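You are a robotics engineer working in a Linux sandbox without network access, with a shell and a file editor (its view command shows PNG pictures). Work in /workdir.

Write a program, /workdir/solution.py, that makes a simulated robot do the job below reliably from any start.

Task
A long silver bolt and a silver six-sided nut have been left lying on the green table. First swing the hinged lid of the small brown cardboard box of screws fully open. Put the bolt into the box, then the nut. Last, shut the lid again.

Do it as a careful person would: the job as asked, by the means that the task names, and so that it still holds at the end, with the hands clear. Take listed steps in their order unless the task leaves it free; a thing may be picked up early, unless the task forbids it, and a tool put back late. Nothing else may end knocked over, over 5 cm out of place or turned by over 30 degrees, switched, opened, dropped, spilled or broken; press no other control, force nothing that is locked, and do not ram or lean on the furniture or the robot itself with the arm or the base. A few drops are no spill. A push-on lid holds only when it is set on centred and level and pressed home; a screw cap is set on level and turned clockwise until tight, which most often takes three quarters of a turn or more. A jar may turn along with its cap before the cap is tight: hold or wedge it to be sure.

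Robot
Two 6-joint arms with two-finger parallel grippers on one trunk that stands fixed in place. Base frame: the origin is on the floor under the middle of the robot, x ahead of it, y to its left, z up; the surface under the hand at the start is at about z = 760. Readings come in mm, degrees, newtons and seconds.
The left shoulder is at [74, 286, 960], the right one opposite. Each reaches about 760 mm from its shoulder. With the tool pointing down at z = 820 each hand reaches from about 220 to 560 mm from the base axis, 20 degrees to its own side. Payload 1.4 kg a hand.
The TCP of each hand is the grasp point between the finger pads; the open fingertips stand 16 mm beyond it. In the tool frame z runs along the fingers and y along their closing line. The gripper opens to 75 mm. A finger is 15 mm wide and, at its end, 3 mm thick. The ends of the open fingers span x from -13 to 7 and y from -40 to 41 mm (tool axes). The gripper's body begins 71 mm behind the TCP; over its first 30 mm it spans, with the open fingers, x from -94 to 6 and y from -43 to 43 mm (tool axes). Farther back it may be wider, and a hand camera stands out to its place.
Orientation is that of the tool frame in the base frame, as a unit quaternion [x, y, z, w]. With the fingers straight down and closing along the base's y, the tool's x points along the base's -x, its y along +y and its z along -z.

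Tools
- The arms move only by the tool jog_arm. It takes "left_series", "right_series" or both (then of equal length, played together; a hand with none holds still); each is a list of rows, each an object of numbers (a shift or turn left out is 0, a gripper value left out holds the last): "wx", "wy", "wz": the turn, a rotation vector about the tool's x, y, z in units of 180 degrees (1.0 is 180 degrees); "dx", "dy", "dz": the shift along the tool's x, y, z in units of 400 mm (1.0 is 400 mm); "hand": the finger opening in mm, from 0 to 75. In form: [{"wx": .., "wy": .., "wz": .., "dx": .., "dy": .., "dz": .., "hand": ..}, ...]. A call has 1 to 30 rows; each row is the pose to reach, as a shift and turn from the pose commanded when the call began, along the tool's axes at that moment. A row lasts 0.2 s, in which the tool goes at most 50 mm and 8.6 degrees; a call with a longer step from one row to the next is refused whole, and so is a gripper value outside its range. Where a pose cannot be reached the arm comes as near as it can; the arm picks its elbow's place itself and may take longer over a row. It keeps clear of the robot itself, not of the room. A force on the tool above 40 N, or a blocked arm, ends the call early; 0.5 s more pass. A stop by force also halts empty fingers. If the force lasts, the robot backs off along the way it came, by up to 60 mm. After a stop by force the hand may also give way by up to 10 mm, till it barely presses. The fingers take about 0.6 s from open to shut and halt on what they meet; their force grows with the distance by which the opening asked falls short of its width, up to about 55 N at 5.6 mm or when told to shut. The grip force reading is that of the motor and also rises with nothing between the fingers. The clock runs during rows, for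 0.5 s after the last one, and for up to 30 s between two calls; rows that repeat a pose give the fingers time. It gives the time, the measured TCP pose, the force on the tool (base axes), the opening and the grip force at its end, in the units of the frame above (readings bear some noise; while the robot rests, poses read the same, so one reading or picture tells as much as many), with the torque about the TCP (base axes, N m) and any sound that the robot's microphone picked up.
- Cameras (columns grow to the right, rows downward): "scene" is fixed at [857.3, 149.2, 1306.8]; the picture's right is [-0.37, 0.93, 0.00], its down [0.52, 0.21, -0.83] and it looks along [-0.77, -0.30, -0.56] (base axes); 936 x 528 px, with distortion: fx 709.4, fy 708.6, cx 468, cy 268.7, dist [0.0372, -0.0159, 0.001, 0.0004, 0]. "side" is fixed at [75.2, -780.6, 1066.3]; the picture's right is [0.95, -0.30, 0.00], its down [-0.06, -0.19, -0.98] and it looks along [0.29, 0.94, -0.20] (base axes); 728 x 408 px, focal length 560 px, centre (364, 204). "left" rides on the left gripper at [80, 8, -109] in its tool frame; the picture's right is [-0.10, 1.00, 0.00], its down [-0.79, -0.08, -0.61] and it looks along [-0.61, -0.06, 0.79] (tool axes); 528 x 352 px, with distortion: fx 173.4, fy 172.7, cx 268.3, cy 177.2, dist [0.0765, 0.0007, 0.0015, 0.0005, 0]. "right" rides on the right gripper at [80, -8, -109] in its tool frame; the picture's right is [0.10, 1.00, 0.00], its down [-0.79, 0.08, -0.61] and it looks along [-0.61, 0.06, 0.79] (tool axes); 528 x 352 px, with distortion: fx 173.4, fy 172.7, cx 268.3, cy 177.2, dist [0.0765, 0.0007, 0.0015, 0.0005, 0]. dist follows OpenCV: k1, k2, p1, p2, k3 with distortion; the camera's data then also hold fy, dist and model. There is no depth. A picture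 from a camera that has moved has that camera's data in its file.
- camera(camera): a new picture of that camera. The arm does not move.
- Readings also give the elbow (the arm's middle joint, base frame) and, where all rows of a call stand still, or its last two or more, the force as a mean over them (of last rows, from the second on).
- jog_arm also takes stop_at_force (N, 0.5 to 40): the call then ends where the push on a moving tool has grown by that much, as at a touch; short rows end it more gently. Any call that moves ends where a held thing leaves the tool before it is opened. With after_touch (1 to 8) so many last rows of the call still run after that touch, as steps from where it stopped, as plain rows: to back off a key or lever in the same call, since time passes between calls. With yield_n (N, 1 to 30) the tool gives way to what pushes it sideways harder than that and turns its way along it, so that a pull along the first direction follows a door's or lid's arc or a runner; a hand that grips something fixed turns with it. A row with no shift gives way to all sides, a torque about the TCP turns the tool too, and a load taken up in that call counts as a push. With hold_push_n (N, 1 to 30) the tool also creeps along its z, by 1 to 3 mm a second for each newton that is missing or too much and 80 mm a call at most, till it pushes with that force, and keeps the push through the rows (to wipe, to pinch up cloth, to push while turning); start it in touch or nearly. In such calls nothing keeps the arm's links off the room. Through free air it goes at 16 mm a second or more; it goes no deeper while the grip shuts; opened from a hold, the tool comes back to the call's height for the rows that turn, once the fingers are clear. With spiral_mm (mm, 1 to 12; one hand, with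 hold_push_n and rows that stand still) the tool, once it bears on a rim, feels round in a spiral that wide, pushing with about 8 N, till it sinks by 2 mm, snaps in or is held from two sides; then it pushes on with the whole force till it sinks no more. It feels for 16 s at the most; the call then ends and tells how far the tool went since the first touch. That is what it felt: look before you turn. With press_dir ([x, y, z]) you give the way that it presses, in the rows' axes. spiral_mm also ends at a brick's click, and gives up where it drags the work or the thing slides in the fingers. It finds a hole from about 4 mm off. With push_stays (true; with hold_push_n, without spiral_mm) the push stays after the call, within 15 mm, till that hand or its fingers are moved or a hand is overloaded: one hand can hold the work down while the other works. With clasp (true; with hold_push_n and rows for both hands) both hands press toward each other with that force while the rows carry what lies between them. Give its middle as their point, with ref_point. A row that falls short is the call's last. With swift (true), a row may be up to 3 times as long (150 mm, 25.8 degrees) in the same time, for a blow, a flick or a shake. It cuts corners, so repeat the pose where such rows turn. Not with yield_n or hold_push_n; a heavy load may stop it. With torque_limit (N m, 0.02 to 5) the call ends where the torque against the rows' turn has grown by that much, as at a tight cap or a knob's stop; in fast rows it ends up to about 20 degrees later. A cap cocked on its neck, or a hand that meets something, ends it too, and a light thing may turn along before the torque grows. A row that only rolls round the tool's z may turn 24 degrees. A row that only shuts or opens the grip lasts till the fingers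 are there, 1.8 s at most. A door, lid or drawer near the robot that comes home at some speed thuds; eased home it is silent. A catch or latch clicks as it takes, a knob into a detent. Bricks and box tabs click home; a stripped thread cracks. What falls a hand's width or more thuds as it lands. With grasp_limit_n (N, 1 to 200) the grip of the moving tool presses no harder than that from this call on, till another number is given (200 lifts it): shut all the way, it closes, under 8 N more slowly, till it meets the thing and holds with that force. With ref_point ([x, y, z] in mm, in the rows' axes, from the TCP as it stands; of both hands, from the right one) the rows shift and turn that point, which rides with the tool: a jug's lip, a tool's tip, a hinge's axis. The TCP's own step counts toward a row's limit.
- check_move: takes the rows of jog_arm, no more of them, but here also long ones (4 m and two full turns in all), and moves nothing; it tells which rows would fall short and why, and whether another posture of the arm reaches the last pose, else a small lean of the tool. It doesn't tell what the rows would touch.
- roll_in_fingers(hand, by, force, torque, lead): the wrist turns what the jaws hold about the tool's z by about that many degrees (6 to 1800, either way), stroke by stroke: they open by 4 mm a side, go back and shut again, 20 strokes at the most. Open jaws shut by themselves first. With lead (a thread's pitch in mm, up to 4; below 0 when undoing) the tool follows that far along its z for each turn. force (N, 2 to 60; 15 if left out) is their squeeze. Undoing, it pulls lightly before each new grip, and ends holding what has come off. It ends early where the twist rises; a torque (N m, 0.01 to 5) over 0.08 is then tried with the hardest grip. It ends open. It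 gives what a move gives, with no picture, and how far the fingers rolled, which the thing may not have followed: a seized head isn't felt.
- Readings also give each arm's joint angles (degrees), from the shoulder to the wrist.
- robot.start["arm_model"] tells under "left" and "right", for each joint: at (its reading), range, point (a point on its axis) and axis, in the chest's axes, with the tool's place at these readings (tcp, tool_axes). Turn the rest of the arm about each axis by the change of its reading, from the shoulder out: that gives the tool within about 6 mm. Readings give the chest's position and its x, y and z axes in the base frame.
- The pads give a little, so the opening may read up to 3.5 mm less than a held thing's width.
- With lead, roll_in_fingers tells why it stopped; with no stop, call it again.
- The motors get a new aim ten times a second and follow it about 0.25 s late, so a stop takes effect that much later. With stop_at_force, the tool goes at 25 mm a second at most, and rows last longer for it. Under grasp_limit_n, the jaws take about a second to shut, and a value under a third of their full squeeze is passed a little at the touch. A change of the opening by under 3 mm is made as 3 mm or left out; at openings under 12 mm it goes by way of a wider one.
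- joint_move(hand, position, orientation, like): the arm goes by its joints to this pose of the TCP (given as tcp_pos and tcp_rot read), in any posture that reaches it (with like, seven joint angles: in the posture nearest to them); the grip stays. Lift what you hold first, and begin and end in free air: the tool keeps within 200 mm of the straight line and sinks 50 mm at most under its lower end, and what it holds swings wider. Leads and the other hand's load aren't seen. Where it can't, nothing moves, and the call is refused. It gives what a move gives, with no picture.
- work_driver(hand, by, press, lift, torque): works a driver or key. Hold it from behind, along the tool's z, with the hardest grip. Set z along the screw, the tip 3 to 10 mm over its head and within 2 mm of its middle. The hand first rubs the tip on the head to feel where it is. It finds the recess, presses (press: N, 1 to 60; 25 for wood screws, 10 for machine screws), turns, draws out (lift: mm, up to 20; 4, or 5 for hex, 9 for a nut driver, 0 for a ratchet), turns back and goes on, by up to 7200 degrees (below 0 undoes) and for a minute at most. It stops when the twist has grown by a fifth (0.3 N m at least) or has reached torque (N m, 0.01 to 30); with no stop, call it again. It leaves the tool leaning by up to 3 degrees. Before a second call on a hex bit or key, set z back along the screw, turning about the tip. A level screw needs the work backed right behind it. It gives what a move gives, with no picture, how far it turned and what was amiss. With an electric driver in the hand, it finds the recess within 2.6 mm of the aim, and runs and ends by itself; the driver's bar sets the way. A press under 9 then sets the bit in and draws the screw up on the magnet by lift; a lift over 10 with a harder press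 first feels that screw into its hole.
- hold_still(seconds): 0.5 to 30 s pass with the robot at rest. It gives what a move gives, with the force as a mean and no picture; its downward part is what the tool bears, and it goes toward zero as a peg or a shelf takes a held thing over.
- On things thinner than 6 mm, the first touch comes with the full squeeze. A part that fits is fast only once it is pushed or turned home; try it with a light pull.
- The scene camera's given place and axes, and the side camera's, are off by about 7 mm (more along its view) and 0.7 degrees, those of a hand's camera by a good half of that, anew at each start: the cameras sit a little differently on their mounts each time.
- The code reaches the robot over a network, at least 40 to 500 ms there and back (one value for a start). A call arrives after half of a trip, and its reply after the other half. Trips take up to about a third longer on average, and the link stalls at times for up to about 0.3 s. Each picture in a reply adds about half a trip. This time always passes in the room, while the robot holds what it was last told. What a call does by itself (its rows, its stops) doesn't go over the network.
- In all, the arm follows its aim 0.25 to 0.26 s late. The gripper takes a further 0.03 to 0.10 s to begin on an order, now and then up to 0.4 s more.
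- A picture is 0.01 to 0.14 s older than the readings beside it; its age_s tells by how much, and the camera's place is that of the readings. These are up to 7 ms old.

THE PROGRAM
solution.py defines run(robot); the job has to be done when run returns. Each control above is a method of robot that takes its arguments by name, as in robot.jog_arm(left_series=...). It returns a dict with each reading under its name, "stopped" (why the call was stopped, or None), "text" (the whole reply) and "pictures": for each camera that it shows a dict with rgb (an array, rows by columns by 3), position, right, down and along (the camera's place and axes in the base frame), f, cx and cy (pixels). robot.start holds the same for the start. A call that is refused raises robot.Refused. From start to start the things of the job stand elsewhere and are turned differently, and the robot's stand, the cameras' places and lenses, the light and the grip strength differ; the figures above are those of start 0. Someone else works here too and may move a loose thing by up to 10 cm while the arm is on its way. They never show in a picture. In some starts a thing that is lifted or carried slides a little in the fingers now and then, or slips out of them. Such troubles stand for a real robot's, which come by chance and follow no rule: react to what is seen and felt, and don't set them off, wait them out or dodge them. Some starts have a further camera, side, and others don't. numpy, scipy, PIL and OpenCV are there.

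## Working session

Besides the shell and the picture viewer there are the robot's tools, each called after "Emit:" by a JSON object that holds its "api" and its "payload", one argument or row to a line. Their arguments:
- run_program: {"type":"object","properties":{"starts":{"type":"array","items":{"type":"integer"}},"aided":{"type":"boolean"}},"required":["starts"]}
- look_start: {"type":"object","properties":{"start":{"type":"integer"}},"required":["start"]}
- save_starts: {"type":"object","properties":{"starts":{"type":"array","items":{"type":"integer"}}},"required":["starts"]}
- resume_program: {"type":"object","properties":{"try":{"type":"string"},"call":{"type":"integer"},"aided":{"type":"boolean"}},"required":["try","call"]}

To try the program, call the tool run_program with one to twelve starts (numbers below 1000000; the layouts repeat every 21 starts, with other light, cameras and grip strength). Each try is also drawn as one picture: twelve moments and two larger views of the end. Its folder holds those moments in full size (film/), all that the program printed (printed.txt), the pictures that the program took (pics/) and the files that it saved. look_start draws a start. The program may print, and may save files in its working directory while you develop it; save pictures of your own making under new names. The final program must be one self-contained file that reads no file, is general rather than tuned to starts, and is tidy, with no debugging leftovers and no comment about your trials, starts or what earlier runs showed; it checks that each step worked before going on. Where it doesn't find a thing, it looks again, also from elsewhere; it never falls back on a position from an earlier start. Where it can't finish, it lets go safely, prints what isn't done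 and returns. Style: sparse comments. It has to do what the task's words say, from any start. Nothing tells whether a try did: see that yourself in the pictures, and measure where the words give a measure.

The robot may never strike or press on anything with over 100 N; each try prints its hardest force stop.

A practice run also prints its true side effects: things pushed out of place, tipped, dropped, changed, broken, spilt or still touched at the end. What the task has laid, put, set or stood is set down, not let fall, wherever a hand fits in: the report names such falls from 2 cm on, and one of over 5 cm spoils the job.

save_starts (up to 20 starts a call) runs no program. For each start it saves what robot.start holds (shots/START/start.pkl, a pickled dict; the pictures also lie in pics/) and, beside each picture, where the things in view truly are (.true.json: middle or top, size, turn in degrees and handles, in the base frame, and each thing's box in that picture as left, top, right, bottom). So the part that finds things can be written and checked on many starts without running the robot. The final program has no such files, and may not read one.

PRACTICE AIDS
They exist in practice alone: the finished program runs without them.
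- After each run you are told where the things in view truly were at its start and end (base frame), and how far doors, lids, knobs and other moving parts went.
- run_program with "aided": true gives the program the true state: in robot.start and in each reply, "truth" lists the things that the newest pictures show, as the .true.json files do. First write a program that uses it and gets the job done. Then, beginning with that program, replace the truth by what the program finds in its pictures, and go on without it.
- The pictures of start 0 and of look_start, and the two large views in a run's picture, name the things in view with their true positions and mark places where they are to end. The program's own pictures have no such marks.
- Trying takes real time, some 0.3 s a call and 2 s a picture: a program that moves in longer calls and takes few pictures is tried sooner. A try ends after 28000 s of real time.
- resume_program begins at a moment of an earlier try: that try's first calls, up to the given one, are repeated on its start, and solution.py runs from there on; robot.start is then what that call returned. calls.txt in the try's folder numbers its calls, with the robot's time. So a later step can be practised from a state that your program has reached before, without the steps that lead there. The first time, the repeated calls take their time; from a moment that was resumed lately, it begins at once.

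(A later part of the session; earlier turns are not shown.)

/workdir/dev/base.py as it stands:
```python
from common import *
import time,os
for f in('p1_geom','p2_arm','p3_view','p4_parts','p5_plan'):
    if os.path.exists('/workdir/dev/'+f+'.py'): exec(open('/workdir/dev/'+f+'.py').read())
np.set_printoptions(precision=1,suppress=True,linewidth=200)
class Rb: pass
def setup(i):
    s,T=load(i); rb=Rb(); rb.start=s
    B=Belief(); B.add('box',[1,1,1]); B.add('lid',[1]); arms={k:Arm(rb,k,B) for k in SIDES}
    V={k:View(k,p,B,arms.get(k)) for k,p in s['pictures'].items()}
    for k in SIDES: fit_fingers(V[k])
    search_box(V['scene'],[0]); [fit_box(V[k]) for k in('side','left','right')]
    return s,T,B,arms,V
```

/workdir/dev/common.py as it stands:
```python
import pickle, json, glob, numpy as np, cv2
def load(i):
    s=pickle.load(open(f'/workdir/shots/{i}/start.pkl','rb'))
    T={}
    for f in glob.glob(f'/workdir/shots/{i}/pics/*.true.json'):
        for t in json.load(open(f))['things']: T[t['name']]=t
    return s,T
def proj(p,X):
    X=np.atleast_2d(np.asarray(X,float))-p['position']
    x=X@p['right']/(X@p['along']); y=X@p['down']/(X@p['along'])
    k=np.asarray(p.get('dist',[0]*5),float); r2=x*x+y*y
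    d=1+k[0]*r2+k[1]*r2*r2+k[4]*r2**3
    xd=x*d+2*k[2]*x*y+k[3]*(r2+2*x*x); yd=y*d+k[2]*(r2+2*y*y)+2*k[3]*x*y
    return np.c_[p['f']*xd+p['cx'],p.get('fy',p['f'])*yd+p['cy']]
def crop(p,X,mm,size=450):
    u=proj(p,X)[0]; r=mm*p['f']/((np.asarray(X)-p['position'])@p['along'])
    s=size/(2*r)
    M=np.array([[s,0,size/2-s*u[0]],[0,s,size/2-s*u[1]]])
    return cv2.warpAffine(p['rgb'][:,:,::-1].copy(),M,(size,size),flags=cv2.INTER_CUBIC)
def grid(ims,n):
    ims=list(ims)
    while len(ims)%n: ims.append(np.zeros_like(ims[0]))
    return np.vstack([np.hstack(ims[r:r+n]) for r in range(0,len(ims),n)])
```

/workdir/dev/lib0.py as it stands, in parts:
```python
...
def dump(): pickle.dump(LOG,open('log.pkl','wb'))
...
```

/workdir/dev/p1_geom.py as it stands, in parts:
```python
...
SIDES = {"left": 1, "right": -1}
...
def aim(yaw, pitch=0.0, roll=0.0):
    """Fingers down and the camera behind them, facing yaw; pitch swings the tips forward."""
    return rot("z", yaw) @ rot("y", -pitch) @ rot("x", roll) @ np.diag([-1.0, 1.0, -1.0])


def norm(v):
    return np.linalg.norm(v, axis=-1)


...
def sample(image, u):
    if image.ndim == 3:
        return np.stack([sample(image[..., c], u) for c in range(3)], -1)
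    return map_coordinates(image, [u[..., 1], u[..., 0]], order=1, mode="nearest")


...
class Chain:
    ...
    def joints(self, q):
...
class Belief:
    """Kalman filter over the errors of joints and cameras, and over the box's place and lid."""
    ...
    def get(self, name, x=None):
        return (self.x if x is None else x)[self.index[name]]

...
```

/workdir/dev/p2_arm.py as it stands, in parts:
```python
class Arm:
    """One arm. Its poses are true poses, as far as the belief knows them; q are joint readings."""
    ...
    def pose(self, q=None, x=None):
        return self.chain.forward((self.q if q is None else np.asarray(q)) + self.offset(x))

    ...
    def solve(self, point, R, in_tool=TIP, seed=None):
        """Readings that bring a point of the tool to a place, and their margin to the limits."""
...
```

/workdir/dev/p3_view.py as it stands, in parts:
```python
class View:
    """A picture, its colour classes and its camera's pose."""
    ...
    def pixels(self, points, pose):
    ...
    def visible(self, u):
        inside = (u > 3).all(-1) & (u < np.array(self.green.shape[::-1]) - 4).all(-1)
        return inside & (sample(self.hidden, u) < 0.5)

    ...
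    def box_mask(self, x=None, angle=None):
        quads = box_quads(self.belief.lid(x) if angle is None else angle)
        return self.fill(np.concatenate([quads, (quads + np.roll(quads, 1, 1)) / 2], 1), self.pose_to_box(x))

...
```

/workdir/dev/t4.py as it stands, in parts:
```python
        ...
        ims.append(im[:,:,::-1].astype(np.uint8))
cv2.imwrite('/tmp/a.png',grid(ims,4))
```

Emit:
{"api": "run_program", "payload": {
  "starts": [0,1,3,5,7,14,19,20],
  "aided": true
}}

```text
start 0: the program ran to its end; ended at 32 s after 19 calls; force stops 0; side effects: none; picture: runs/006_start0/film.png
truly, at the start (base frame, mm): screw box lid middle [429.0, -50.0, 811.0], turned to -0.0 degrees (shut 0.0, open 115.0); spare bolt middle [322.0, 33.0, 769.0], turned 78.0 degrees; spare nut middle [328.0, -259.0, 764.0], turned -26.0 degrees; box of screws middle [430.0, -50.0, 785.0], turned -90.0 degrees; gauge zero key middle [569.0, -250.0, 921.0], slid to -0.0 (shut 0.0, open 2.0); orange gauge lifter middle [588.0, -225.0, 828.0], slid to -0.0 (shut 0.0, open 20.0); small steel-top scale tare button middle [564.0, -130.0, 779.0], slid to -0.0 (shut 0.0, open 2.0); thickness gauge middle [625.0, -250.0, 855.0], turned -90.0 degrees; small steel-top scale middle [650.0, -75.0, 769.0], turned -90.0 degrees
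truly, at the end (base frame, mm): screw box lid middle [429.0, -50.0, 811.0], turned to -0.0 degrees (shut 0.0, open 115.0); spare bolt middle [322.0, 33.0, 769.0], turned 78.0 degrees; spare nut middle [328.0, -259.0, 764.0], turned -26.0 degrees; gauge zero key middle [569.0, -250.0, 921.0], slid to -0.0 (shut 0.0, open 2.0); orange gauge lifter middle [588.0, -225.0, 828.0], slid to -0.0 (shut 0.0, open 20.0); box of screws middle [430.0, -50.0, 785.0], turned -90.0 degrees; lot card middle [585.0, 410.0, 760.0], turned -97.0 degrees; thickness gauge middle [625.0, -250.0, 855.0], turned -90.0 degrees; small steel-top scale tare button middle [564.0, -130.0, 779.0], slid to -0.0 (shut 0.0, open 2.0); insulating tape strip middle [552.0, 515.0, 763.0], turned -90.0 degrees; tape liner plate middle [563.0, 538.0, 761.0], turned -90.0 degrees; insulating tape strip middle [552.0, 561.0, 763.0], turned -90.0 degrees; blue tester clamp middle [664.0, -461.0, 816.0], turned to 61.9 degrees (shut 0.0, open 62.0); tester power switch middle [687.0, -378.0, 801.0], turned to 22.0 degrees (shut -22.0, open 22.0)
truly, parts that move: screw box lid turns from 0 (shut) to 115 (open) degrees: -0 at the start, -0 to -0 on the way, -0 at the end; gauge zero key slides from 0 (shut) to 2 (open) mm: -0 at the start, -0 to -0 on the way, -0 at the end; orange gauge lifter slides from 0 (shut) to 20 (open) mm: -0 at the start, -0 to -0 on the way, -0 at the end; small steel-top scale tare button slides from 0 (shut) to 2 (open) mm: -0 at the start, -0 to -0 on the way, -0 at the end; blue tester clamp turns from 0 (shut) to 62 (open) degrees: 61.9 at the start, 61.9 to 61.9 on the way, 61.9 at the end; tester power switch turns from -22 (shut) to 22 (open) degrees: 22 at the start,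 22 to 22 on the way, 22 at the end

start 1: the program ran to its end; ended at 39 s after 19 calls; force stops 0; side effects: none; picture: runs/006_start1/film.png
truly, at the start (base frame, mm): screw box lid middle [429.0, 50.0, 811.0], turned to -0.0 degrees (shut 0.0, open 115.0); spare bolt middle [479.0, 240.0, 769.0], turned 57.0 degrees; spare nut middle [349.0, -95.0, 764.0], turned -154.0 degrees; box of screws middle [430.0, 50.0, 785.0], turned -90.0 degrees; gauge zero key middle [569.0, -150.0, 921.0], slid to -0.0 (shut 0.0, open 2.0); orange gauge lifter middle [588.0, -125.0, 828.0], slid to -0.0 (shut 0.0, open 20.0); small steel-top scale tare button middle [564.0, -30.0, 779.0], slid to -0.0 (shut 0.0, open 2.0); thickness gauge middle [625.0, -150.0, 855.0], turned -90.0 degrees; small steel-top scale middle [650.0, 25.0, 769.0], turned -90.0 degrees; lot card middle [585.0, 510.0, 760.0], turned -97.0 degrees
truly, at the end (base frame, mm): screw box lid middle [429.0, 50.0, 811.0], turned to -0.0 degrees (shut 0.0, open 115.0); spare bolt middle [479.0, 240.0, 769.0], turned 57.0 degrees; spare nut middle [349.0, -95.0, 764.0], turned -154.0 degrees; gauge zero key middle [569.0, -150.0, 921.0], slid to -0.0 (shut 0.0, open 2.0); box of screws middle [430.0, 50.0, 785.0], turned -90.0 degrees; orange gauge lifter middle [588.0, -125.0, 828.0], slid to -0.0 (shut 0.0, open 20.0); lot card middle [585.0, 510.0, 760.0], turned -97.0 degrees; blue tester clamp middle [664.0, -361.0, 816.0], turned to 61.9 degrees (shut 0.0, open 62.0); thickness gauge middle [625.0, -150.0, 855.0], turned -90.0 degrees; battery cell middle [276.0, -728.0, 862.0], turned -89.0 degrees; battery cell middle [375.0, -725.0, 862.0], turned -88.0 degrees;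 tester power switch middle [687.0, -278.0, 801.0], turned to 22.0 degrees (shut -22.0, open 22.0)
truly, parts that move: screw box lid turns from 0 (shut) to 115 (open) degrees: -0 at the start, -0 to -0 on the way, -0 at the end; gauge zero key slides from 0 (shut) to 2 (open) mm: -0 at the start, -0 to -0 on the way, -0 at the end; orange gauge lifter slides from 0 (shut) to 20 (open) mm: -0 at the start, -0 to -0 on the way, -0 at the end; small steel-top scale tare button slides from 0 (shut) to 2 (open) mm: -0 at the start, -0 to -0 on the way, -0 at the end; blue tester clamp turns from 0 (shut) to 62 (open) degrees: 61.9 at the start, 61.9 to 61.9 on the way, 61.9 at the end; tester power switch turns from -22 (shut) to 22 (open) degrees: 22 at the start, 22 to 22 on the way, 22 at the end; cell tabs turns from 0 (shut) to 20 (open) degrees: -0 at the start, -0 to -0 on the way, -0 at the end; cell tabs turns from 0 (shut) to 20 (open) degrees: -0 at the start, -0 to -0 on the way, -0 at the end

start 3: the program ran to its end; ended at 23 s after 19 calls; force stops 0; side effects: none; picture: runs/006_start3/film.png
truly, at the start (base frame, mm): screw box lid middle [429.0, -50.0, 811.0], turned to -0.0 degrees (shut 0.0, open 115.0); spare bolt middle [382.0, 127.0, 769.0], turned 163.0 degrees; spare nut middle [438.0, -221.0, 764.0], turned 167.0 degrees; gauge zero key middle [569.0, -250.0, 921.0], slid to -0.0 (shut 0.0, open 2.0); box of screws middle [430.0, -50.0, 785.0], turned -90.0 degrees; orange gauge lifter middle [588.0, -225.0, 828.0], slid to -0.0 (shut 0.0, open 20.0); small steel-top scale tare button middle [564.0, -130.0, 779.0], slid to -0.0 (shut 0.0, open 2.0); thickness gauge middle [625.0, -250.0, 855.0], turned -90.0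 degrees; small steel-top scale middle [650.0, -75.0, 769.0], turned -90.0 degrees; tester power switch middle [687.0, -378.0, 801.0], turned to 22.0 degrees (shut -22.0, open 22.0)
truly, at the end (base frame, mm): screw box lid middle [429.0, -50.0, 811.0], turned to -0.0 degrees (shut 0.0, open 115.0); spare bolt middle [382.0, 127.0, 769.0], turned 163.0 degrees; spare nut middle [438.0, -221.0, 764.0], turned 167.0 degrees; gauge zero key middle [569.0, -250.0, 921.0], slid to -0.0 (shut 0.0, open 2.0); orange gauge lifter middle [588.0, -225.0, 828.0], slid to -0.0 (shut 0.0, open 20.0); box of screws middle [430.0, -50.0, 785.0], turned -90.0 degrees; lot card middle [585.0, 410.0, 760.0], turned -97.0 degrees; thickness gauge middle [625.0, -250.0, 855.0], turned -90.0 degrees; insulating tape strip middle [552.0, 515.0, 763.0], turned -90.0 degrees; small steel-top scale tare button middle [564.0, -130.0, 779.0], slid to -0.0 (shut 0.0, open 2.0); tape liner plate middle [563.0, 538.0, 761.0], turned -90.0 degrees; insulating tape strip middle [552.0, 561.0, 763.0], turned -90.0 degrees; blue tester clamp middle [664.0, -461.0, 816.0], turned to 61.9 degrees (shut 0.0, open 62.0)
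truly, parts that move: screw box lid turns from 0 (shut) to 115 (open) degrees: -0 at the start, -0 to -0 on the way, -0 at the end; gauge zero key slides from 0 (shut) to 2 (open) mm: -0 at the start, -0 to -0 on the way, -0 at the end; orange gauge lifter slides from 0 (shut) to 20 (open) mm: -0 at the start, -0 to -0 on the way, -0 at the end; small steel-top scale tare button slides from 0 (shut) to 2 (open) mm: -0 at the start, -0 to -0 on the way, -0 at the end; tester power switch turns from -22 (shut) to 22 (open) degrees: 22 at the start, 22 to 22 on the way, 22 at the end; blue tester clamp turns from 0 (shut) to 62 (open) degrees: 61.9 at the start, 61.9 to 61.9 on the way, 61.9 at the end; top pedestal drawer slides from 0 (shut) to 455 (open) mm: 0 at the start, 0 to 0 on the way, 0 at the end

start 5: the program ran to its end; ended at 21 s after 19 calls; force stops 0; side effects: none; picture: runs/006_start5/film.png
truly, at the start (base frame, mm): screw box lid middle [429.0, 50.0, 811.0], turned to -0.0 degrees (shut 0.0, open 115.0); spare bolt middle [405.0, 154.0, 769.0], turned -53.0 degrees; box of screws top [430.0, 50.0, 761.0], turned -90.0 degrees; spare nut middle [330.0, -108.0, 764.0], turned -55.0 degrees; gauge zero key middle [569.0, -150.0, 921.0], slid to -0.0 (shut 0.0, open 2.0); box of screws middle [430.0, 50.0, 785.0], turned -90.0 degrees; orange gauge lifter middle [588.0, -125.0, 828.0], slid to -0.0 (shut 0.0, open 20.0); small steel-top scale tare button middle [564.0, -30.0, 779.0], slid to -0.0 (shut 0.0, open 2.0); thickness gauge middle [625.0, -150.0, 855.0], turned -90.0 degrees; small steel-top scale middle [650.0, 25.0, 769.0], turned -90.0 degrees
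truly, at the end (base frame, mm): screw box lid middle [429.0, 50.0, 811.0], turned to -0.0 degrees (shut 0.0, open 115.0); spare bolt middle [405.0, 154.0, 769.0], turned -53.0 degrees; box of screws top [430.0, 50.0, 761.0], turned -90.0 degrees; spare nut middle [330.0, -108.0, 764.0], turned -55.0 degrees; gauge zero key middle [569.0, -150.0, 921.0], slid to -0.0 (shut 0.0, open 2.0); box of screws middle [430.0, 50.0, 785.0], turned -90.0 degrees; orange gauge lifter middle [588.0, -125.0, 828.0], slid to -0.0 (shut 0.0, open 20.0); lot card middle [585.0, 510.0, 760.0], turned -97.0 degrees; battery cell middle [276.0, -728.0, 862.0], turned -89.0 degrees; blue tester clamp middle [664.0, -361.0, 816.0], turned to 61.9 degrees (shut 0.0, open 62.0); battery cell middle [375.0, -725.0, 862.0], turned -88.0 degrees; thickness gauge middle [625.0, -150.0, 855.0], turned -90.0 degrees
truly, parts that move: screw box lid turns from 0 (shut) to 115 (open) degrees: -0 at the start, -0 to -0 on the way, -0 at the end; gauge zero key slides from 0 (shut) to 2 (open) mm: -0 at the start, -0 to -0 on the way, -0 at the end; orange gauge lifter slides from 0 (shut) to 20 (open) mm: -0 at the start, -0 to -0 on the way, -0 at the end; small steel-top scale tare button slides from 0 (shut) to 2 (open) mm: -0 at the start, -0 to -0 on the way, -0 at the end; blue tester clamp turns from 0 (shut) to 62 (open) degrees: 61.9 at the start, 61.9 to 61.9 on the way, 61.9 at the end

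start 7: the program ran to its end; ended at 27 s after 19 calls; force stops 0; side effects: none; picture: runs/006_start7/film.png
truly, at the start (base frame, mm): screw box lid middle [429.0, -50.0, 811.0], turned to -0.0 degrees (shut 0.0, open 115.0); spare bolt middle [322.0, 43.0, 769.0], turned 61.0 degrees; spare nut middle [318.0, -245.0, 764.0], turned -174.0 degrees; box of screws middle [430.0, -50.0, 785.0], turned -90.0 degrees; gauge zero key middle [569.0, -250.0, 921.0], slid to -0.0 (shut 0.0, open 2.0); orange gauge lifter middle [588.0, -225.0, 828.0], slid to -0.0 (shut 0.0, open 20.0); small steel-top scale tare button middle [564.0, -130.0, 779.0], slid to -0.0 (shut 0.0, open 2.0); thickness gauge middle [625.0, -250.0, 855.0], turned -90.0 degrees; small steel-top scale middle [650.0, -75.0, 769.0], turned -90.0 degrees
truly, at the end (base frame, mm): screw box lid middle [429.0, -50.0, 811.0], turned to -0.0 degrees (shut 0.0, open 115.0); spare bolt middle [322.0, 43.0, 769.0], turned 61.0 degrees; spare nut middle [318.0, -245.0, 764.0], turned -174.0 degrees; gauge zero key middle [569.0, -250.0, 921.0], slid to -0.0 (shut 0.0, open 2.0); orange gauge lifter middle [588.0, -225.0, 828.0], slid to -0.0 (shut 0.0, open 20.0); box of screws middle [430.0, -50.0, 785.0], turned -90.0 degrees; lot card middle [585.0, 410.0, 760.0], turned -97.0 degrees; thickness gauge middle [625.0, -250.0, 855.0], turned -90.0 degrees; small steel-top scale tare button middle [564.0, -130.0, 779.0], slid to -0.0 (shut 0.0, open 2.0); insulating tape strip middle [552.0, 515.0, 763.0], turned -90.0 degrees; tape liner plate middle [563.0, 538.0, 761.0], turned -90.0 degrees; insulating tape strip middle [552.0, 561.0, 763.0], turned -90.0 degrees; blue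 tester clamp middle [664.0, -461.0, 816.0], turned to 61.9 degrees (shut 0.0, open 62.0)
truly, parts that move: screw box lid turns from 0 (shut) to 115 (open) degrees: -0 at the start, -0 to -0 on the way, -0 at the end; gauge zero key slides from 0 (shut) to 2 (open) mm: -0 at the start, -0 to -0 on the way, -0 at the end; orange gauge lifter slides from 0 (shut) to 20 (open) mm: -0 at the start, -0 to -0 on the way, -0 at the end; small steel-top scale tare button slides from 0 (shut) to 2 (open) mm: -0 at the start, -0 to -0 on the way, -0 at the end; blue tester clamp turns from 0 (shut) to 62 (open) degrees: 61.9 at the start, 61.9 to 61.9 on the way, 61.9 at the end

start 14: the program ran to its end; ended at 23 s after 19 calls; force stops 0; side effects: none; picture: runs/006_start14/film.png
truly, at the start (base frame, mm): screw box lid middle [429.0, 0.0, 811.0], turned to -0.0 degrees (shut 0.0, open 115.0); spare bolt middle [327.0, 64.0, 769.0], turned 8.0 degrees; spare nut middle [370.0, -107.0, 764.0], turned 66.0 degrees; gauge zero key middle [569.0, -200.0, 921.0], slid to -0.0 (shut 0.0, open 2.0); box of screws middle [430.0, 0.0, 785.0], turned -90.0 degrees; orange gauge lifter middle [588.0, -175.0, 828.0], slid to -0.0 (shut 0.0, open 20.0); small steel-top scale tare button middle [564.0, -80.0, 779.0], slid to -0.0 (shut 0.0, open 2.0); thickness gauge middle [625.0, -200.0, 855.0], turned -90.0 degrees; small steel-top scale middle [650.0, -25.0, 769.0], turned -90.0 degrees
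truly, at the end (base frame, mm): screw box lid middle [429.0, 0.0, 811.0], turned to -0.0 degrees (shut 0.0, open 115.0); spare bolt middle [327.0, 64.0, 769.0], turned 8.0 degrees; spare nut middle [370.0, -107.0, 764.0], turned 66.0 degrees; gauge zero key middle [569.0, -200.0, 921.0], slid to -0.0 (shut 0.0, open 2.0); orange gauge lifter middle [588.0, -175.0, 828.0], slid to -0.0 (shut 0.0, open 20.0); lot card middle [585.0, 460.0, 760.0], turned -97.0 degrees; thickness gauge middle [625.0, -200.0, 855.0], turned -90.0 degrees; box of screws middle [430.0, 0.0, 785.0], turned -90.0 degrees; blue tester clamp middle [664.0, -411.0, 816.0], turned to 61.9 degrees (shut 0.0, open 62.0); insulating tape strip middle [552.0, 565.0, 763.0], turned -90.0 degrees; small steel-top scale tare button middle [564.0, -80.0, 779.0], slid to -0.0 (shut 0.0, open 2.0); tester power switch middle [687.0, -328.0, 801.0], turned to 22.0 degrees (shut -22.0, open 22.0); tape liner plate middle [563.0, 588.0, 761.0], turned -90.0 degrees
truly, parts that move: screw box lid turns from 0 (shut) to 115 (open) degrees: -0 at the start, -0 to -0 on the way, -0 at the end; gauge zero key slides from 0 (shut) to 2 (open) mm: -0 at the start, -0 to -0 on the way, -0 at the end; orange gauge lifter slides from 0 (shut) to 20 (open) mm: -0 at the start, -0 to -0 on the way, -0 at the end; small steel-top scale tare button slides from 0 (shut) to 2 (open) mm: -0 at the start, -0 to -0 on the way, -0 at the end; blue tester clamp turns from 0 (shut) to 62 (open) degrees: 61.9 at the start, 61.9 to 61.9 on the way, 61.9 at the end; tester power switch turns from -22 (shut) to 22 (open) degrees: 22 at the start, 22 to 22 on the way, 22 at the end

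start 19: the program ran to its end; ended at 28 s after 19 calls; force stops 0; side effects: none; picture: runs/006_start19/film.png
truly, at the start (base frame, mm): screw box lid middle [429.0, 0.0, 811.0], turned to -0.0 degrees (shut 0.0, open 115.0); spare bolt middle [324.0, 136.0, 769.0], turned -3.0 degrees; box of screws top [430.0, 0.0, 761.0], turned -90.0 degrees; spare nut middle [412.0, -113.0, 764.0], turned 121.0 degrees; box of screws middle [430.0, 0.0, 785.0], turned -90.0 degrees; gauge zero key middle [569.0, -200.0, 921.0], slid to -0.0 (shut 0.0, open 2.0); small steel-top scale tare button middle [564.0, -80.0, 779.0], slid to -0.0 (shut 0.0, open 2.0); orange gauge lifter middle [588.0, -175.0, 828.0], slid to -0.0 (shut 0.0, open 20.0); small steel-top scale middle [650.0, -25.0, 769.0], turned -90.0 degrees; thickness gauge middle [625.0, -200.0, 855.0], turned -90.0 degrees
truly, at the end (base frame, mm): screw box lid middle [429.0, 0.0, 811.0], turned to -0.0 degrees (shut 0.0, open 115.0); spare bolt middle [324.0, 136.0, 769.0], turned -3.0 degrees; box of screws top [430.0, 0.0, 761.0], turned -90.0 degrees; spare nut middle [427.0, -202.0, 764.0], turned 119.0 degrees; gauge zero key middle [569.0, -200.0, 921.0], slid to -0.0 (shut 0.0, open 2.0); orange gauge lifter middle [588.0, -175.0, 828.0], slid to -0.0 (shut 0.0, open 20.0); lot card middle [585.0, 460.0, 760.0], turned -97.0 degrees; thickness gauge middle [625.0, -200.0, 855.0], turned -90.0 degrees; box of screws middle [430.0, 0.0, 785.0], turned -90.0 degrees; blue tester clamp middle [664.0, -411.0, 816.0], turned to 61.9 degrees (shut 0.0, open 62.0); insulating tape strip middle [552.0, 565.0, 763.0], turned -90.0 degrees; small steel-top scale tare button middle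 [564.0, -80.0, 779.0], slid to -0.0 (shut 0.0, open 2.0); tester power switch middle [687.0, -328.0, 801.0], turned to 22.0 degrees (shut -22.0, open 22.0); tape liner plate middle [563.0, 588.0, 761.0], turned -90.0 degrees
truly, parts that move: screw box lid turns from 0 (shut) to 115 (open) degrees: -0 at the start, -0 to -0 on the way, -0 at the end; gauge zero key slides from 0 (shut) to 2 (open) mm: -0 at the start, -0 to -0 on the way, -0 at the end; small steel-top scale tare button slides from 0 (shut) to 2 (open) mm: -0 at the start, -0 to -0 on the way, -0 at the end; orange gauge lifter slides from 0 (shut) to 20 (open) mm: -0 at the start, -0 to -0 on the way, -0 at the end; blue tester clamp turns from 0 (shut) to 62 (open) degrees: 61.9 at the start, 61.9 to 61.9 on the way, 61.9 at the end; tester power switch turns from -22 (shut) to 22 (open) degrees: 22 at the start, 22 to 22 on the way, 22 at the end

start 20: the program ran to its end; ended at 32 s after 19 calls; force stops 0; side effects: none; picture: runs/006_start20/film.png
truly, at the start (base frame, mm): screw box lid middle [429.0, -50.0, 811.0], turned to -0.0 degrees (shut 0.0, open 115.0); spare bolt middle [401.0, 61.0, 769.0], turned -38.0 degrees; box of screws top [430.0, -50.0, 761.0], turned -90.0 degrees; spare nut middle [293.0, -242.0, 764.0], turned 146.0 degrees; gauge zero key middle [569.0, -250.0, 921.0], slid to -0.0 (shut 0.0, open 2.0); box of screws middle [430.0, -50.0, 785.0], turned -90.0 degrees; orange gauge lifter middle [588.0, -225.0, 828.0], slid to -0.0 (shut 0.0, open 20.0); small steel-top scale tare button middle [564.0, -130.0, 779.0], slid to -0.0 (shut 0.0, open 2.0); thickness gauge middle [625.0, -250.0, 855.0], turned -90.0 degrees; small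 steel-top scale middle [650.0, -75.0, 769.0], turned -90.0 degrees
truly, at the end (base frame, mm): screw box lid middle [429.0, -50.0, 811.0], turned to -0.0 degrees (shut 0.0, open 115.0); spare bolt middle [401.0, 61.0, 769.0], turned -38.0 degrees; box of screws top [430.0, -50.0, 761.0], turned -90.0 degrees; spare nut middle [293.0, -242.0, 764.0], turned 146.0 degrees; gauge zero key middle [569.0, -250.0, 921.0], slid to -0.0 (shut 0.0, open 2.0); orange gauge lifter middle [588.0, -225.0, 828.0], slid to -0.0 (shut 0.0, open 20.0); box of screws middle [430.0, -50.0, 785.0], turned -90.0 degrees; lot card middle [585.0, 410.0, 760.0], turned -97.0 degrees; thickness gauge middle [625.0, -250.0, 855.0], turned -90.0 degrees; insulating tape strip middle [552.0, 515.0, 763.0], turned -90.0 degrees; small steel-top scale tare button middle [564.0, -130.0, 779.0], slid to -0.0 (shut 0.0, open 2.0); tape liner plate middle [563.0, 538.0, 761.0], turned -90.0 degrees; insulating tape strip middle [552.0, 561.0, 763.0], turned -90.0 degrees; blue tester clamp middle [664.0, -461.0, 816.0], turned to 61.9 degrees (shut 0.0, open 62.0)
truly, parts that move: screw box lid turns from 0 (shut) to 115 (open) degrees: -0 at the start, -0 to -0 on the way, -0 at the end; gauge zero key slides from 0 (shut) to 2 (open) mm: -0 at the start, -0 to -0 on the way, -0 at the end; orange gauge lifter slides from 0 (shut) to 20 (open) mm: -0 at the start, -0 to -0 on the way, -0 at the end; small steel-top scale tare button slides from 0 (shut) to 2 (open) mm: -0 at the start, -0 to -0 on the way, -0 at the end; blue tester clamp turns from 0 (shut) to 62 (open) degrees: 61.9 at the start, 61.9 to 61.9 on the way, 61.9 at the end; top pedestal drawer slides from 0 (shut) to 455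 (open) mm: 0 at the start, 0 to 0 on the way, 0 at the end
```

```bash
cd /workdir/dev; cat >> base.py <<'E'
def replay(path):
    L=pickle.load(open(path,'rb')); rb=Rb(); rb.start=L[0]
    for e in L[1:]:
        B=Belief(); arms={k:Arm(rb,k,B) for k in SIDES}
        B.x,B.P,B.index=e['x'].copy(),e['P'].copy(),dict(e['index'])
        for k,a in arms.items(): a.q=e['q'][k]; a.opening=e['w'][k]
        yield e,B,arms,View(e['name'],e['pic'],B,arms.get(e['name']))
E
cat > t5.py <<'E'
from base import *
ims=[]
for i in (0,1,3,5,7,14,19,20):
    for e,B,arms,v in replay(f'/workdir/runs/006_start{i}/log.pkl'):
        if 'spare' not in e['tag']: continue
        n=e['tag'].rsplit(' ',1)[0]; T=e['truth']
        c=np.array(T[n]['centre']); c[:2]+=B.get('box')[:2]-T['box of screws']['centre'][:2]
        r=45 if 'bolt' in n else 22
        g=np.stack(np.meshgrid(np.linspace(r,-r,130),np.linspace(r,-r,130),indexing='ij'),-1)
        P=np.concatenate([g+c[:2],np.full(g.shape[:2]+(1,),766.)],-1)
        u=v.pixels(P,v.pose()); im=sample(v.rgb,u)
        ims.append(im[:,:,::-1].astype(np.uint8))
        print('%.2f/%.2f'%(e['g'],e['ok']),end=' ')
    print(i)
cv2.imwrite('/tmp/a.png',grid(ims,12))
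E
python t5.py
```

```text
0.50/0.98 0.68/0.99 0.46/0.93 0.65/0.00 0.76/0.00 0.49/0.64 0
0.44/0.00 0.66/0.00 0.43/0.00 0.68/0.00 0.71/0.00 0.49/0.78 1
0.77/0.99 0.72/0.97 0.68/0.99 0.62/0.95 0.75/0.88 0.46/0.91 3
0.54/0.00 0.60/0.00 0.55/0.93 0.86/0.64 0.91/0.00 0.78/0.88 5
0.38/0.99 0.55/0.97 0.38/0.96 0.74/0.00 0.79/0.00 0.63/0.90 7
0.45/1.00 0.66/0.97 0.38/1.00 0.55/0.90 0.75/0.00 0.47/0.98 14
0.68/1.00 0.75/0.89 0.64/1.00 0.54/0.96 0.52/0.00 0.46/1.00 19
0.30/0.98 0.58/0.00 0.23/0.97 0.44/0.76 0.45/0.62 0.43/0.92 20
```

View /tmp/a.png

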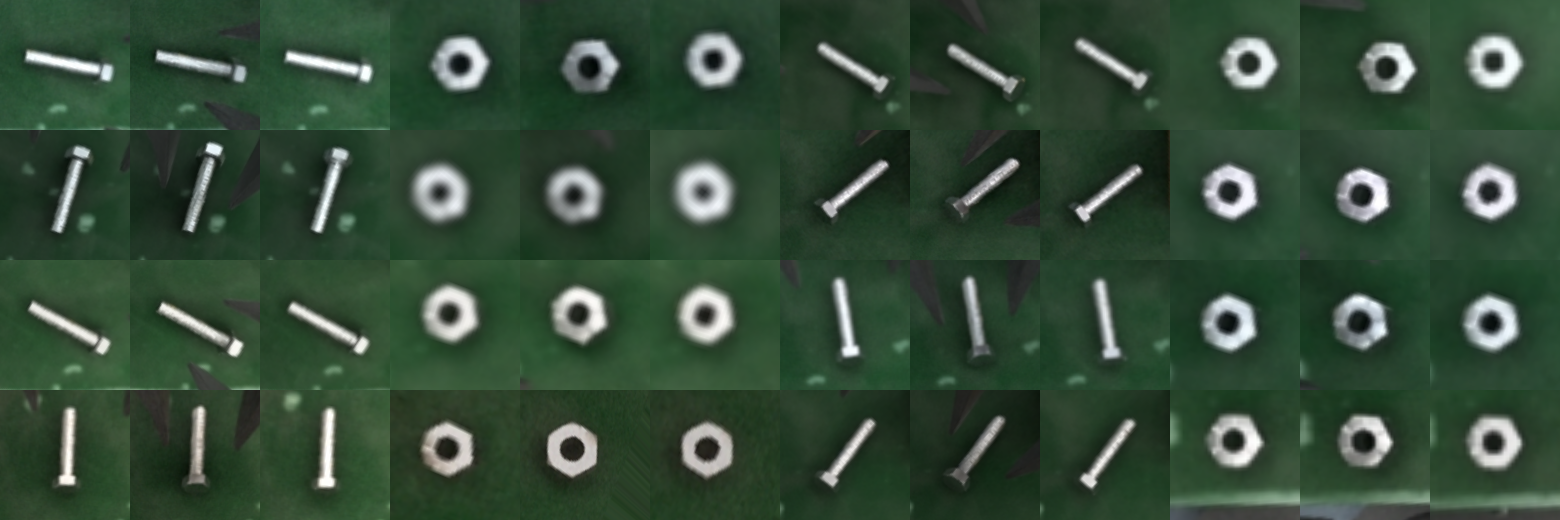

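```bash
cd /workdir/dev; cat > t6.py <<'E'
from base import *
G=np.stack(np.meshgrid(np.arange(250,680,1.),np.arange(-480,480,1.),[769.],indexing='ij'),-1)[:,:,0]
def blobs(v):
    u=v.pixels(G,v.pose()); known=v.visible(u)
    m=lambda im: cv2.remap(im,u.astype(np.float32),None,cv2.INTER_LINEAR)
    rgb=m(cv2.GaussianBlur(v.rgb,(0,0),0.6)); r,g,b=np.moveaxis(rgb,2,0); brown=m(v.brown); green=m(v.green)
    box=m(cv2.dilate(v.box_mask(),np.ones((3,3),np.uint8)).astype(np.float32))>0.3
    s=((r+b)/2-0.72*g)
    mask=(s>6)&known&~box
    mask=cv2.morphologyEx(mask.astype(np.uint8),cv2.MORPH_OPEN,np.ones((3,3),np.uint8))
    mask=cv2.morphologyEx(mask,cv2.MORPH_CLOSE,np.ones((3,3),np.uint8))
    n,lab,st,ce=cv2.connectedComponentsWithStats(mask)
    out=[]
    for i in range(1,n):
        x,y,w,h,a=st[i]
        if not 50<a<2000: continue
        sl=np.s_[max(y-10,0):y+h+10,max(x-10,0):x+w+10]; M=lab[sl]==i
        d=distance_transform_edt(~M); ring=(d>3)&(d<9)
        free=ring&known[sl]&~box[sl]
        P=G[sl][M][:,:2]; c=P.mean(0); ev,evec=np.linalg.eigh(np.cov(P.T))
        px=rgb[sl][M]; top=px[px[:,1]>=np.percentile(px[:,1],60)].mean(0)
        out.append((c,a,np.sqrt(12*ev[::-1]),top,green[sl][free].mean() if free.any() else 0,free.sum()/ring.sum(),np.median(rgb[sl][ring][:,1])))
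    return out
rows=[]
def do(tag,v,B,T):
    off=B.get('box')[:2]-T['box of screws']['centre'][:2]
    for c,a,l,top,gr,fr,bg in blobs(v):
        kind=0
        for k,n in((1,'spare bolt'),(2,'spare nut')):
            if n in T and norm(c-off-T[n]['centre'][:2])<(30 if k==1 else 20): kind=k
        rows.append((tag,kind,*c,a,*l,top[1]/((top[0]+top[2])/2),top[2]/top[0],top[1],top[1]/bg,gr,fr))
for i in range(40):
    s,T,B,arms,V=setup(i)
    for k,v in V.items(): do(f'{i}{k}',v,B,T)
for i in (0,1,3,5,7,14,19,20):
    for e,B,arms,v in replay(f'/workdir/runs/006_start{i}/log.pkl'): do(f'r{i}{e["name"]}{e["tag"]}',v,B,e['truth'])
pickle.dump(rows,open('rows.pkl','wb'))
A=np.array([r[1:] for r in rows]); np.set_printoptions(precision=2)
names='x y area len wid tint b/r bright contrast green free'.split()
for k in(1,2,0):
    S=A[(A[:,0]==k)&(A[:,10]>0.7)&(A[:,11]>(0.85 if k else 0.5))]; print(k,(A[:,0]==k).sum(),len(S))
    for j,n in enumerate(names): print('  ',n,np.percentile(S[:,j+1],[0,2,10,50,90,98,100]))
E
python t6.py
```

```text
1 195 171
   x [309.85 314.71 317.59 369.16 474.65 494.86 504.4 ]
   y [ 18.71  26.81  35.28 108.77 221.78 262.65 267.53]
   area [ 533.   579.8  640.   846.  1180.  1655.4 1897. ]
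   len [47.02 54.57 55.92 60.97 69.83 76.88 81.31]
   wid [10.17 10.81 11.4  14.98 20.78 26.32 34.05]
   tint [0.99 0.99 1.   1.02 1.03 1.04 1.05]
   b/r [0.88 0.91 0.93 0.99 1.05 1.08 1.09]
   bright [130.18 147.1  167.21 195.72 222.41 235.2  238.24]
   contrast [2.2  2.34 2.56 3.3  4.07 4.66 4.88]
   green [0.97 1.   1.   1.   1.   1.   1.  ]
   free [0.85 0.89 1.   1.   1.   1.   1.  ]
2 204 186
   x [296.07 297.09 315.79 384.24 455.6  551.82 559.73]
   y [-334.68 -331.59 -259.12 -159.54  -94.86   -0.12   10.1 ]
   area [254.  265.7 299.  391.  487.5 607.7 706. ]
   len [16.79 17.26 17.94 20.41 24.43 29.53 37.64]
   wid [15.43 16.24 16.78 17.8  19.96 21.45 23.17]
   tint [0.98 0.99 1.01 1.02 1.04 1.05 1.06]
   b/r [0.85 0.91 0.95 1.   1.05 1.08 1.1 ]
   bright [118.87 141.3  160.33 195.78 222.47 233.67 242.  ]
   contrast [1.85 1.98 2.12 2.71 3.32 3.85 4.52]
   green [0.92 0.99 1.   1.   1.   1.   1.  ]
   free [0.88 0.94 1.   1.   1.   1.   1.  ]
0 972 871
   x [251.15 264.44 315.51 383.14 559.12 671.77 676.38]
   y [-479.5  -472.82 -427.58 -176.9   344.39  472.38  477.74]
   area [  51.   52.   56.   94.  867. 1776. 1995.]
   len [  7.14   7.81   9.21  13.47  52.15  93.42 205.93]
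   wid [ 1.74  3.38  4.52  7.13 17.58 30.11 40.25]
   tint [0.74 0.82 1.02 1.24 1.27 1.28 1.3 ]
   b/r [0.41 0.83 0.92 1.02 1.13 2.53 3.41]
   bright [ 34.82  64.11  84.93 134.32 183.16 253.6  254.88]
   contrast [ 0.67  0.98  1.06  1.71  2.3   3.5  20.86]
   green [0.7  0.77 0.94 1.   1.   1.   1.  ]
   free [0.5  0.52 0.58 1.   1.   1.   1.  ]/workdir/dev/t6.py:31: RuntimeWarning: divide by zero encountered in scalar divide
  rows.append((tag,kind,*c,a,*l,top[1]/((top[0]+top[2])/2),top[2]/top[0],top[1],top[1]/bg,gr,fr))
```

```bash
cd /workdir/dev; python - <<'E'
import pickle,numpy as np
np.set_printoptions(precision=2,suppress=True,linewidth=200)
rows=pickle.load(open('rows.pkl','rb'))
for r in rows:
    tag,k,x,y,a,l,w,tint,br,b,con,gr,fr=r
    if k==0 and tint<1.13 and con>1.6 and a>120 and gr>0.8 and fr>0.4 and .8<br<1.2: print(tag,np.array(r[2:]))
E
```

```text
0scene [ 538.72 -144.21  963.     60.56   16.81    1.      1.    254.38    3.28    1.      0.53]
1right [ 557.94 -464.41 1511.     46.2    32.38    1.01    1.01  254.67    2.58    1.      1.  ]
1left [ 541.07  464.66 1064.     42.82   26.65    1.      1.    254.86    2.59    1.      0.42]
1left [ 566.91 -459.25 1995.     48.34   40.25    1.01    1.01  251.66    2.66    1.      0.86]
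2right [ 602.84 -461.51 1824.     47.28   38.11    1.01    0.99  244.25    2.73    1.      0.73]
2left [583.29 395.6  233.    25.84   9.28   1.04   1.06 210.54   2.03   1.     0.54]
3scene [ 545.02 -127.11 1897.     89.06   23.43    1.01    0.99  253.95    3.22    1.      0.52]
3left [547.05 474.1  744.    67.91  10.93   1.04   0.91 240.56   2.86   0.98   1.  ]
3left [536.87 283.64 922.    45.63  22.34   1.02   1.1  225.29   2.71   1.     0.55]
5scene [558.72 163.54 600.    48.6   13.59   1.01   1.02 253.8    3.41   1.     0.53]
5scene [ 586.63 -465.78 1421.     47.33   30.12    1.      1.    254.44    2.74    1.      1.  ]
5right [ 566.39 -461.62 1797.     46.91   37.87    0.99    1.03  247.34    2.88    1.      1.  ]
6right [ 550.52 -436.17 1560.     61.08   27.22    1.02    0.98  225.97    2.87    1.      0.54]
7scene [ 489.5  -288.61  189.     27.97    8.36    1.02    1.13  235.98    2.63    1.      0.55]
7side [ 562.7  -366.07 1543.     58.54   30.11    1.05    0.92  226.09    3.69    1.      0.54]
8scene [563.36 -82.91 180.    29.05   6.64   1.01   0.99  99.59   3.52   0.99   0.53]
8right [ 550.34 -396.09 1269.     57.81   23.24    1.02    0.97  240.14    2.58    1.      0.54]
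8right [ 569.09 -475.76  452.     46.37    9.62    1.02    1.01  242.05    2.62    1.      1.  ]
8left [546.3  -60.35 356.    38.11   9.79   1.02   0.96 169.66   2.9    1.     0.54]
8left [ 579.29 -473.88  313.     27.34   11.33    1.03    1.    236.61    2.65    1.      0.73]
8side [554.7  438.23 388.    30.84  13.9    1.     1.   254.57   3.47   1.     0.56]
11right [ 603.61 -420.08 1964.     67.57   30.96    1.02    0.95  248.9     2.44    1.      0.55]
11side [ 603.88  124.74 1462.     65.58   26.51    1.      1.    253.03    3.26    1.      0.54]
12left [501.77 476.84 351.    64.34   5.43   1.06   0.93 181.56   1.99   0.97   1.  ]
12left [ 495.74  283.96 1566.     57.86   29.72    0.99    1.03  224.06    2.79    1.      0.54]
13right [ 567.26 -469.62 1026.     46.19   22.15    1.02    0.97  253.68    2.75    1.      1.  ]
13left [ 570.96 -464.36 1531.     46.65   32.38    1.      1.    254.17    2.65    1.      1.  ]
15scene [ 462.45 -236.61 1784.     65.55   28.      1.      1.    254.88    2.51    1.      0.57]
15scene [545.5  -11.11 618.    49.81  13.17   1.02   0.95 215.32   2.44   0.99   0.53]
17left [549.   476.25 442.    66.44   6.69   1.06   0.9  207.71   2.31   0.98   1.  ]
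18left [534.24 344.81 211.    26.85   8.47   1.03   0.98 182.25   2.19   1.     0.54]
18side [ 539.96   24.16 1458.     91.15   17.59    1.03    0.97  195.78    3.59    1.      0.51]
19left [530.34 330.23 824.    43.38  20.85   1.     1.01 225.53   2.37   1.     0.55]
20right [550.23   8.61 313.    33.85   9.86   1.02   0.99 183.16   2.75   1.     0.54]
20left [542.3  475.09 605.    66.66   9.09   1.03   0.9  197.34   2.46   0.96   1.  ]
20left [530.63 287.74 670.    39.72  18.17   1.     1.05 182.22   2.31   1.     0.55]
20side [ 530.8  -116.34  589.     85.41    7.3     1.02    1.01  192.49    2.98    0.99    0.51]
22right [ 565.75 -469.37 1063.     46.72   22.54    1.      1.    253.51    2.44    1.      1.  ]
22left [ 579.57 -468.27 1194.     47.75   24.83    1.02    1.09  224.74    2.73    1.      1.  ]
22side [ 570.11  461.16 1589.     52.15   30.98    1.      1.    254.78    3.53    1.      0.67]
23scene [ 639.07 -475.94  344.     37.47    9.15    1.      1.01  253.66    3.81    1.      0.77]
23right [ 598.24 -377.93 1681.     68.09   27.43    1.02    0.94  243.51    2.31    1.      0.54]
23right [ 614.38 -466.68 1420.     49.98   28.33    1.      1.    254.04    2.32    1.      1.  ]
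24scene [557.81 475.57 524.    65.98   7.99   1.04   0.81 152.46   3.39   0.94   1.  ]
24left [548.92 475.2  602.    67.98   8.82   1.03   0.96 227.28   2.7    0.98   1.  ]
25right [ 548.52 -432.98 1128.     55.46   20.89    1.04    0.95  221.97    2.49    1.      0.54]
26right [ 567.39 -469.69 1046.     47.26   22.2     1.      1.    254.75    2.15    1.      1.  ]
26left [ 565.43 -461.89 1888.     49.34   38.18    1.      1.    254.23    2.08    1.      1.  ]
26side [ 530.29   39.91 1678.    152.6    11.76    1.01    0.89  216.64    3.06    1.      0.52]
26side [ 543.96  319.29 1758.    194.69   11.22    0.99    1.    245.35    3.57    1.      0.51]
27right [ 540.9  -433.66  582.     40.13   15.01    1.04    0.88  206.66    2.43    1.      0.55]
27left [ 532.76  337.13 1869.     63.8    32.42    1.      1.08  215.78    2.66    1.      0.55]
28scene [541.33 -19.08 909.    71.22  14.3    1.01   0.94 238.43   3.39   1.     0.52]
28right [ 549.23 -457.37 1825.     63.54   33.65    1.      0.93  219.84    1.67    1.      0.42]
29right [ 539.89 -376.65 1915.     68.5    29.82    1.02    0.92  218.22    2.71    1.      0.54]
29right [ 554.36 -466.47 1362.     47.45   28.45    1.01    0.96  229.37    2.72    1.      1.  ]
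29left [ 541.69  -43.39 1391.     59.08   24.84    1.03    0.93  162.8     2.94    0.99    0.55]
29left [ 569.49 -452.49  138.     20.09    6.98    1.09    1.02  218.63    2.4     1.      0.56]
29side [ 552.35  468.11 1851.     81.36   23.12    1.      1.    254.71    3.57    1.      1.  ]
30right [ 555.12 -447.41 1264.     55.7    23.93    1.02    1.    240.06    2.4     1.      0.55]
32side [601.62 111.43 412.    33.64  13.86   0.99   1.16 214.61   3.58   0.99   0.55]
33scene [508.93 474.41 687.    67.15  10.25   1.06   0.86 235.59   3.07   0.97   1.  ]
33left [497.35 473.75 800.    67.99  11.83   1.04   0.88 240.53   2.9    0.99   1.  ]
34right [ 556.77 -471.27  874.     46.42   18.65    1.01    1.01  238.68    2.94    1.      1.  ]
34left [ 549.73  -48.3  1325.     59.13   23.79    1.01    1.05  163.68    3.14    1.      0.55]
34left [ 570.55 -467.86  682.     35.29   19.28    1.02    1.09  219.51    2.91    1.      0.68]
36left [541.01 476.11 460.    65.71   6.98   1.06   0.89 194.29   2.2    0.94   1.  ]
36left [ 534.8   285.78 1348.     54.66   27.34    1.01    1.01  218.79    2.59    1.      0.54]
37scene [602.19 474.99 613.    67.52   9.1    1.03   0.83 180.92   4.02   0.98   1.  ]
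37scene [ 632.63 -180.56 1576.     86.73   19.89    1.02    0.98  154.97    8.85    0.95    0.55]
38side [ 536.58  -37.17 1784.    135.67   14.9     1.01    1.01  177.16    3.22    1.      0.51]
39scene [545.91 331.36 134.    31.49   4.34   0.98   1.07 197.76   3.62   0.97   0.52]
39scene [550.8  411.86 485.    42.35  11.38   1.01   1.01 230.05   3.89   1.     0.47]
r0leftpark [ 326.46 -240.74  656.     30.51   20.61    1.07    1.08  179.      1.91    1.      1.  ]
r0leftpark [571.37 314.31 921.   106.86   9.54   1.02   1.13 212.56   2.12   1.     0.51]
r0rightpark [ 575.77 -321.06  328.     58.41    5.98    1.06    1.08   82.84    1.64    0.98    0.53]
r0scenepark [ 538.62 -143.72  938.     59.74   16.77    1.      1.    254.21    3.19    1.      0.53]
r0leftspare bolt 120 [540.1   56.27 778.    41.49  19.04   1.     1.01 254.03   2.92   1.     0.49]
r1leftspare bolt 70 [ 273.4   392.42 1012.    188.15    5.58    1.08    1.13  135.56     inf    1.      0.49]
r1leftspare bolt 25 [562.85 102.11 701.    67.62  11.24   1.01   1.   248.42  20.86   1.     0.52]
r1leftspare bolt 120 [ 587.72  449.89 1788.     53.26   34.18    1.01    0.99  245.6     4.42    1.      0.55]
r3scenepark [ 544.73 -127.4  1861.     88.19   23.33    1.01    0.98  252.55    3.22    1.      0.52]
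r3leftspare bolt 25 [ 567.95  337.36 1832.     71.22   28.13    1.01    1.06  250.44    3.65    1.      0.57]
r3rightspare nut 25 [ 571.81 -355.67 1485.     94.93   17.58    1.05    0.91  215.37    5.39    0.99    0.52]
r5leftpark [ 541.87  174.95 1749.     65.86   29.21    1.      1.02  244.79    2.62    1.      0.54]
r5rightpark [ 614.75 -475.89  956.    124.5     8.37    1.02    1.02  207.81    2.65    1.      1.  ]
r5scenepark [559.12 163.54 608.    48.97  13.55   1.     1.   254.22   3.22   1.     0.54]
r5scenepark [ 586.73 -465.87 1446.     48.04   30.27    1.      1.    254.33    2.82    1.      1.  ]
r5rightspare nut 120 [ 546.18 -248.45  181.     20.95    9.3     1.05    0.85  127.18    2.49    1.      0.55]
r7leftpark [ 317.1  -215.96  541.     27.01   19.2     1.05    0.99  173.61    2.08    1.      1.  ]
r7leftpark [ 579.62  311.25 1198.    115.34   11.25    1.01    1.06  191.9     2.22    1.      0.52]
r7scenepark [ 489.32 -287.24  194.     28.76    8.55    1.03    1.13  238.65    2.51    1.      0.55]
r7rightspare nut 120 [ 560.95 -366.24 1603.     64.71   28.05    1.01    0.96  243.46    3.89    1.      0.53]
r14leftspare bolt 70 [522.62 101.6  461.    33.32  13.77   0.99   1.17 191.18   2.57   1.     0.42]
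r14leftspare bolt 120 [ 574.18   48.34 1597.     66.64   23.73    1.      1.03  237.98    3.78    1.      0.43]
r20leftpark [546.62 313.78 197.    38.87   5.23   1.04   1.05 171.17   1.98   0.99   0.52]
```

```bash
cd /workdir/dev; python - <<'E'
from base import *
s,T,B,arms,V=setup(0)
a=arms['left']; print(a.chain.limits)
for P,R in (([430,100,760],aim(0)),([430,20,770],aim(-90,30))):
    q,m=a.solve(np.array(P,float),R); p,Rr,ax,pt=a.chain.joints(q)
    print(q,m,p); print(np.array(pt)); print((np.array(pt)-p)@Rr); print(np.array(ax)@Rr)
E
cd /workdir/runs/005_start4; python -c "
import cv2,numpy as np,glob
a=cv2.imread('dbg_030_scene_later.jpg'); b=cv2.imread('dbg_023_side_a115.jpg'); print(a.shape,b.shape)
cv2.imwrite('/tmp/a.png',np.hstack([cv2.resize(a,(880,496)),cv2.resize(b,(880,496))]))"
```

```text
[[-148.  -88.    2.  -88.    2. -118.]
 [ 173.  118.  175.   88.  178.  118.]]
[26.2 52.1 74.5 51.3 88.2 25.2] 36.74831514962205 [435.5  88.5 783.3]
[[  60.2  299.9  919. ]
 [  78.1  291.   959.9]
 [ 265.   199.1 1122.1]
 [ 473.6   96.6 1024.2]
 [ 511.5   77.9  951.8]
 [ 476.8   93.7  915. ]]
[[ 376.   198.3 -152.5]
 [ 357.   187.9 -192.6]
 [ 165.3   92.3 -346.8]
 [ -43.    -2.1 -240.2]
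 [ -79.7  -16.8 -166.3]
 [ -44.     0.  -131. ]]
[[ 0.   0.   1. ]
 [-0.4  0.9 -0. ]
 [-0.4  0.9 -0. ]
 [-0.4  0.9 -0. ]
 [-0.9 -0.4 -0. ]
 [ 0.   0.  -1. ]]
[ 32.1  41.8  92.5  26.7  63.  -55. ] 61.00498950938147 [432.4  14.6 794.9]
[[  60.2  299.9  919. ]
 [  77.1  289.2  959.9]
 [ 226.   195.6 1156.7]
 [ 409.9   80.1 1028.6]
 [ 461.9   47.4  971.5]
 [ 430.5   48.2  928.9]]
[[ 161.3 -376.6 -259.9]
 [ 130.9 -358.5 -288.5]
 [ -49.1 -203.2 -403.3]
 [ -71.5  -19.2 -232.2]
 [ -66.6   32.4 -166.3]
 [ -44.     0.  -131. ]]
[[ 0.5 -0.   0.8]
 [ 0.7  0.5 -0.5]
 [ 0.7  0.5 -0.5]
 [ 0.7  0.5 -0.5]
 [-0.6  0.8  0. ]
 [ 0.   0.  -1. ]]
(1056, 1872, 3) (816, 1456, 3)
```

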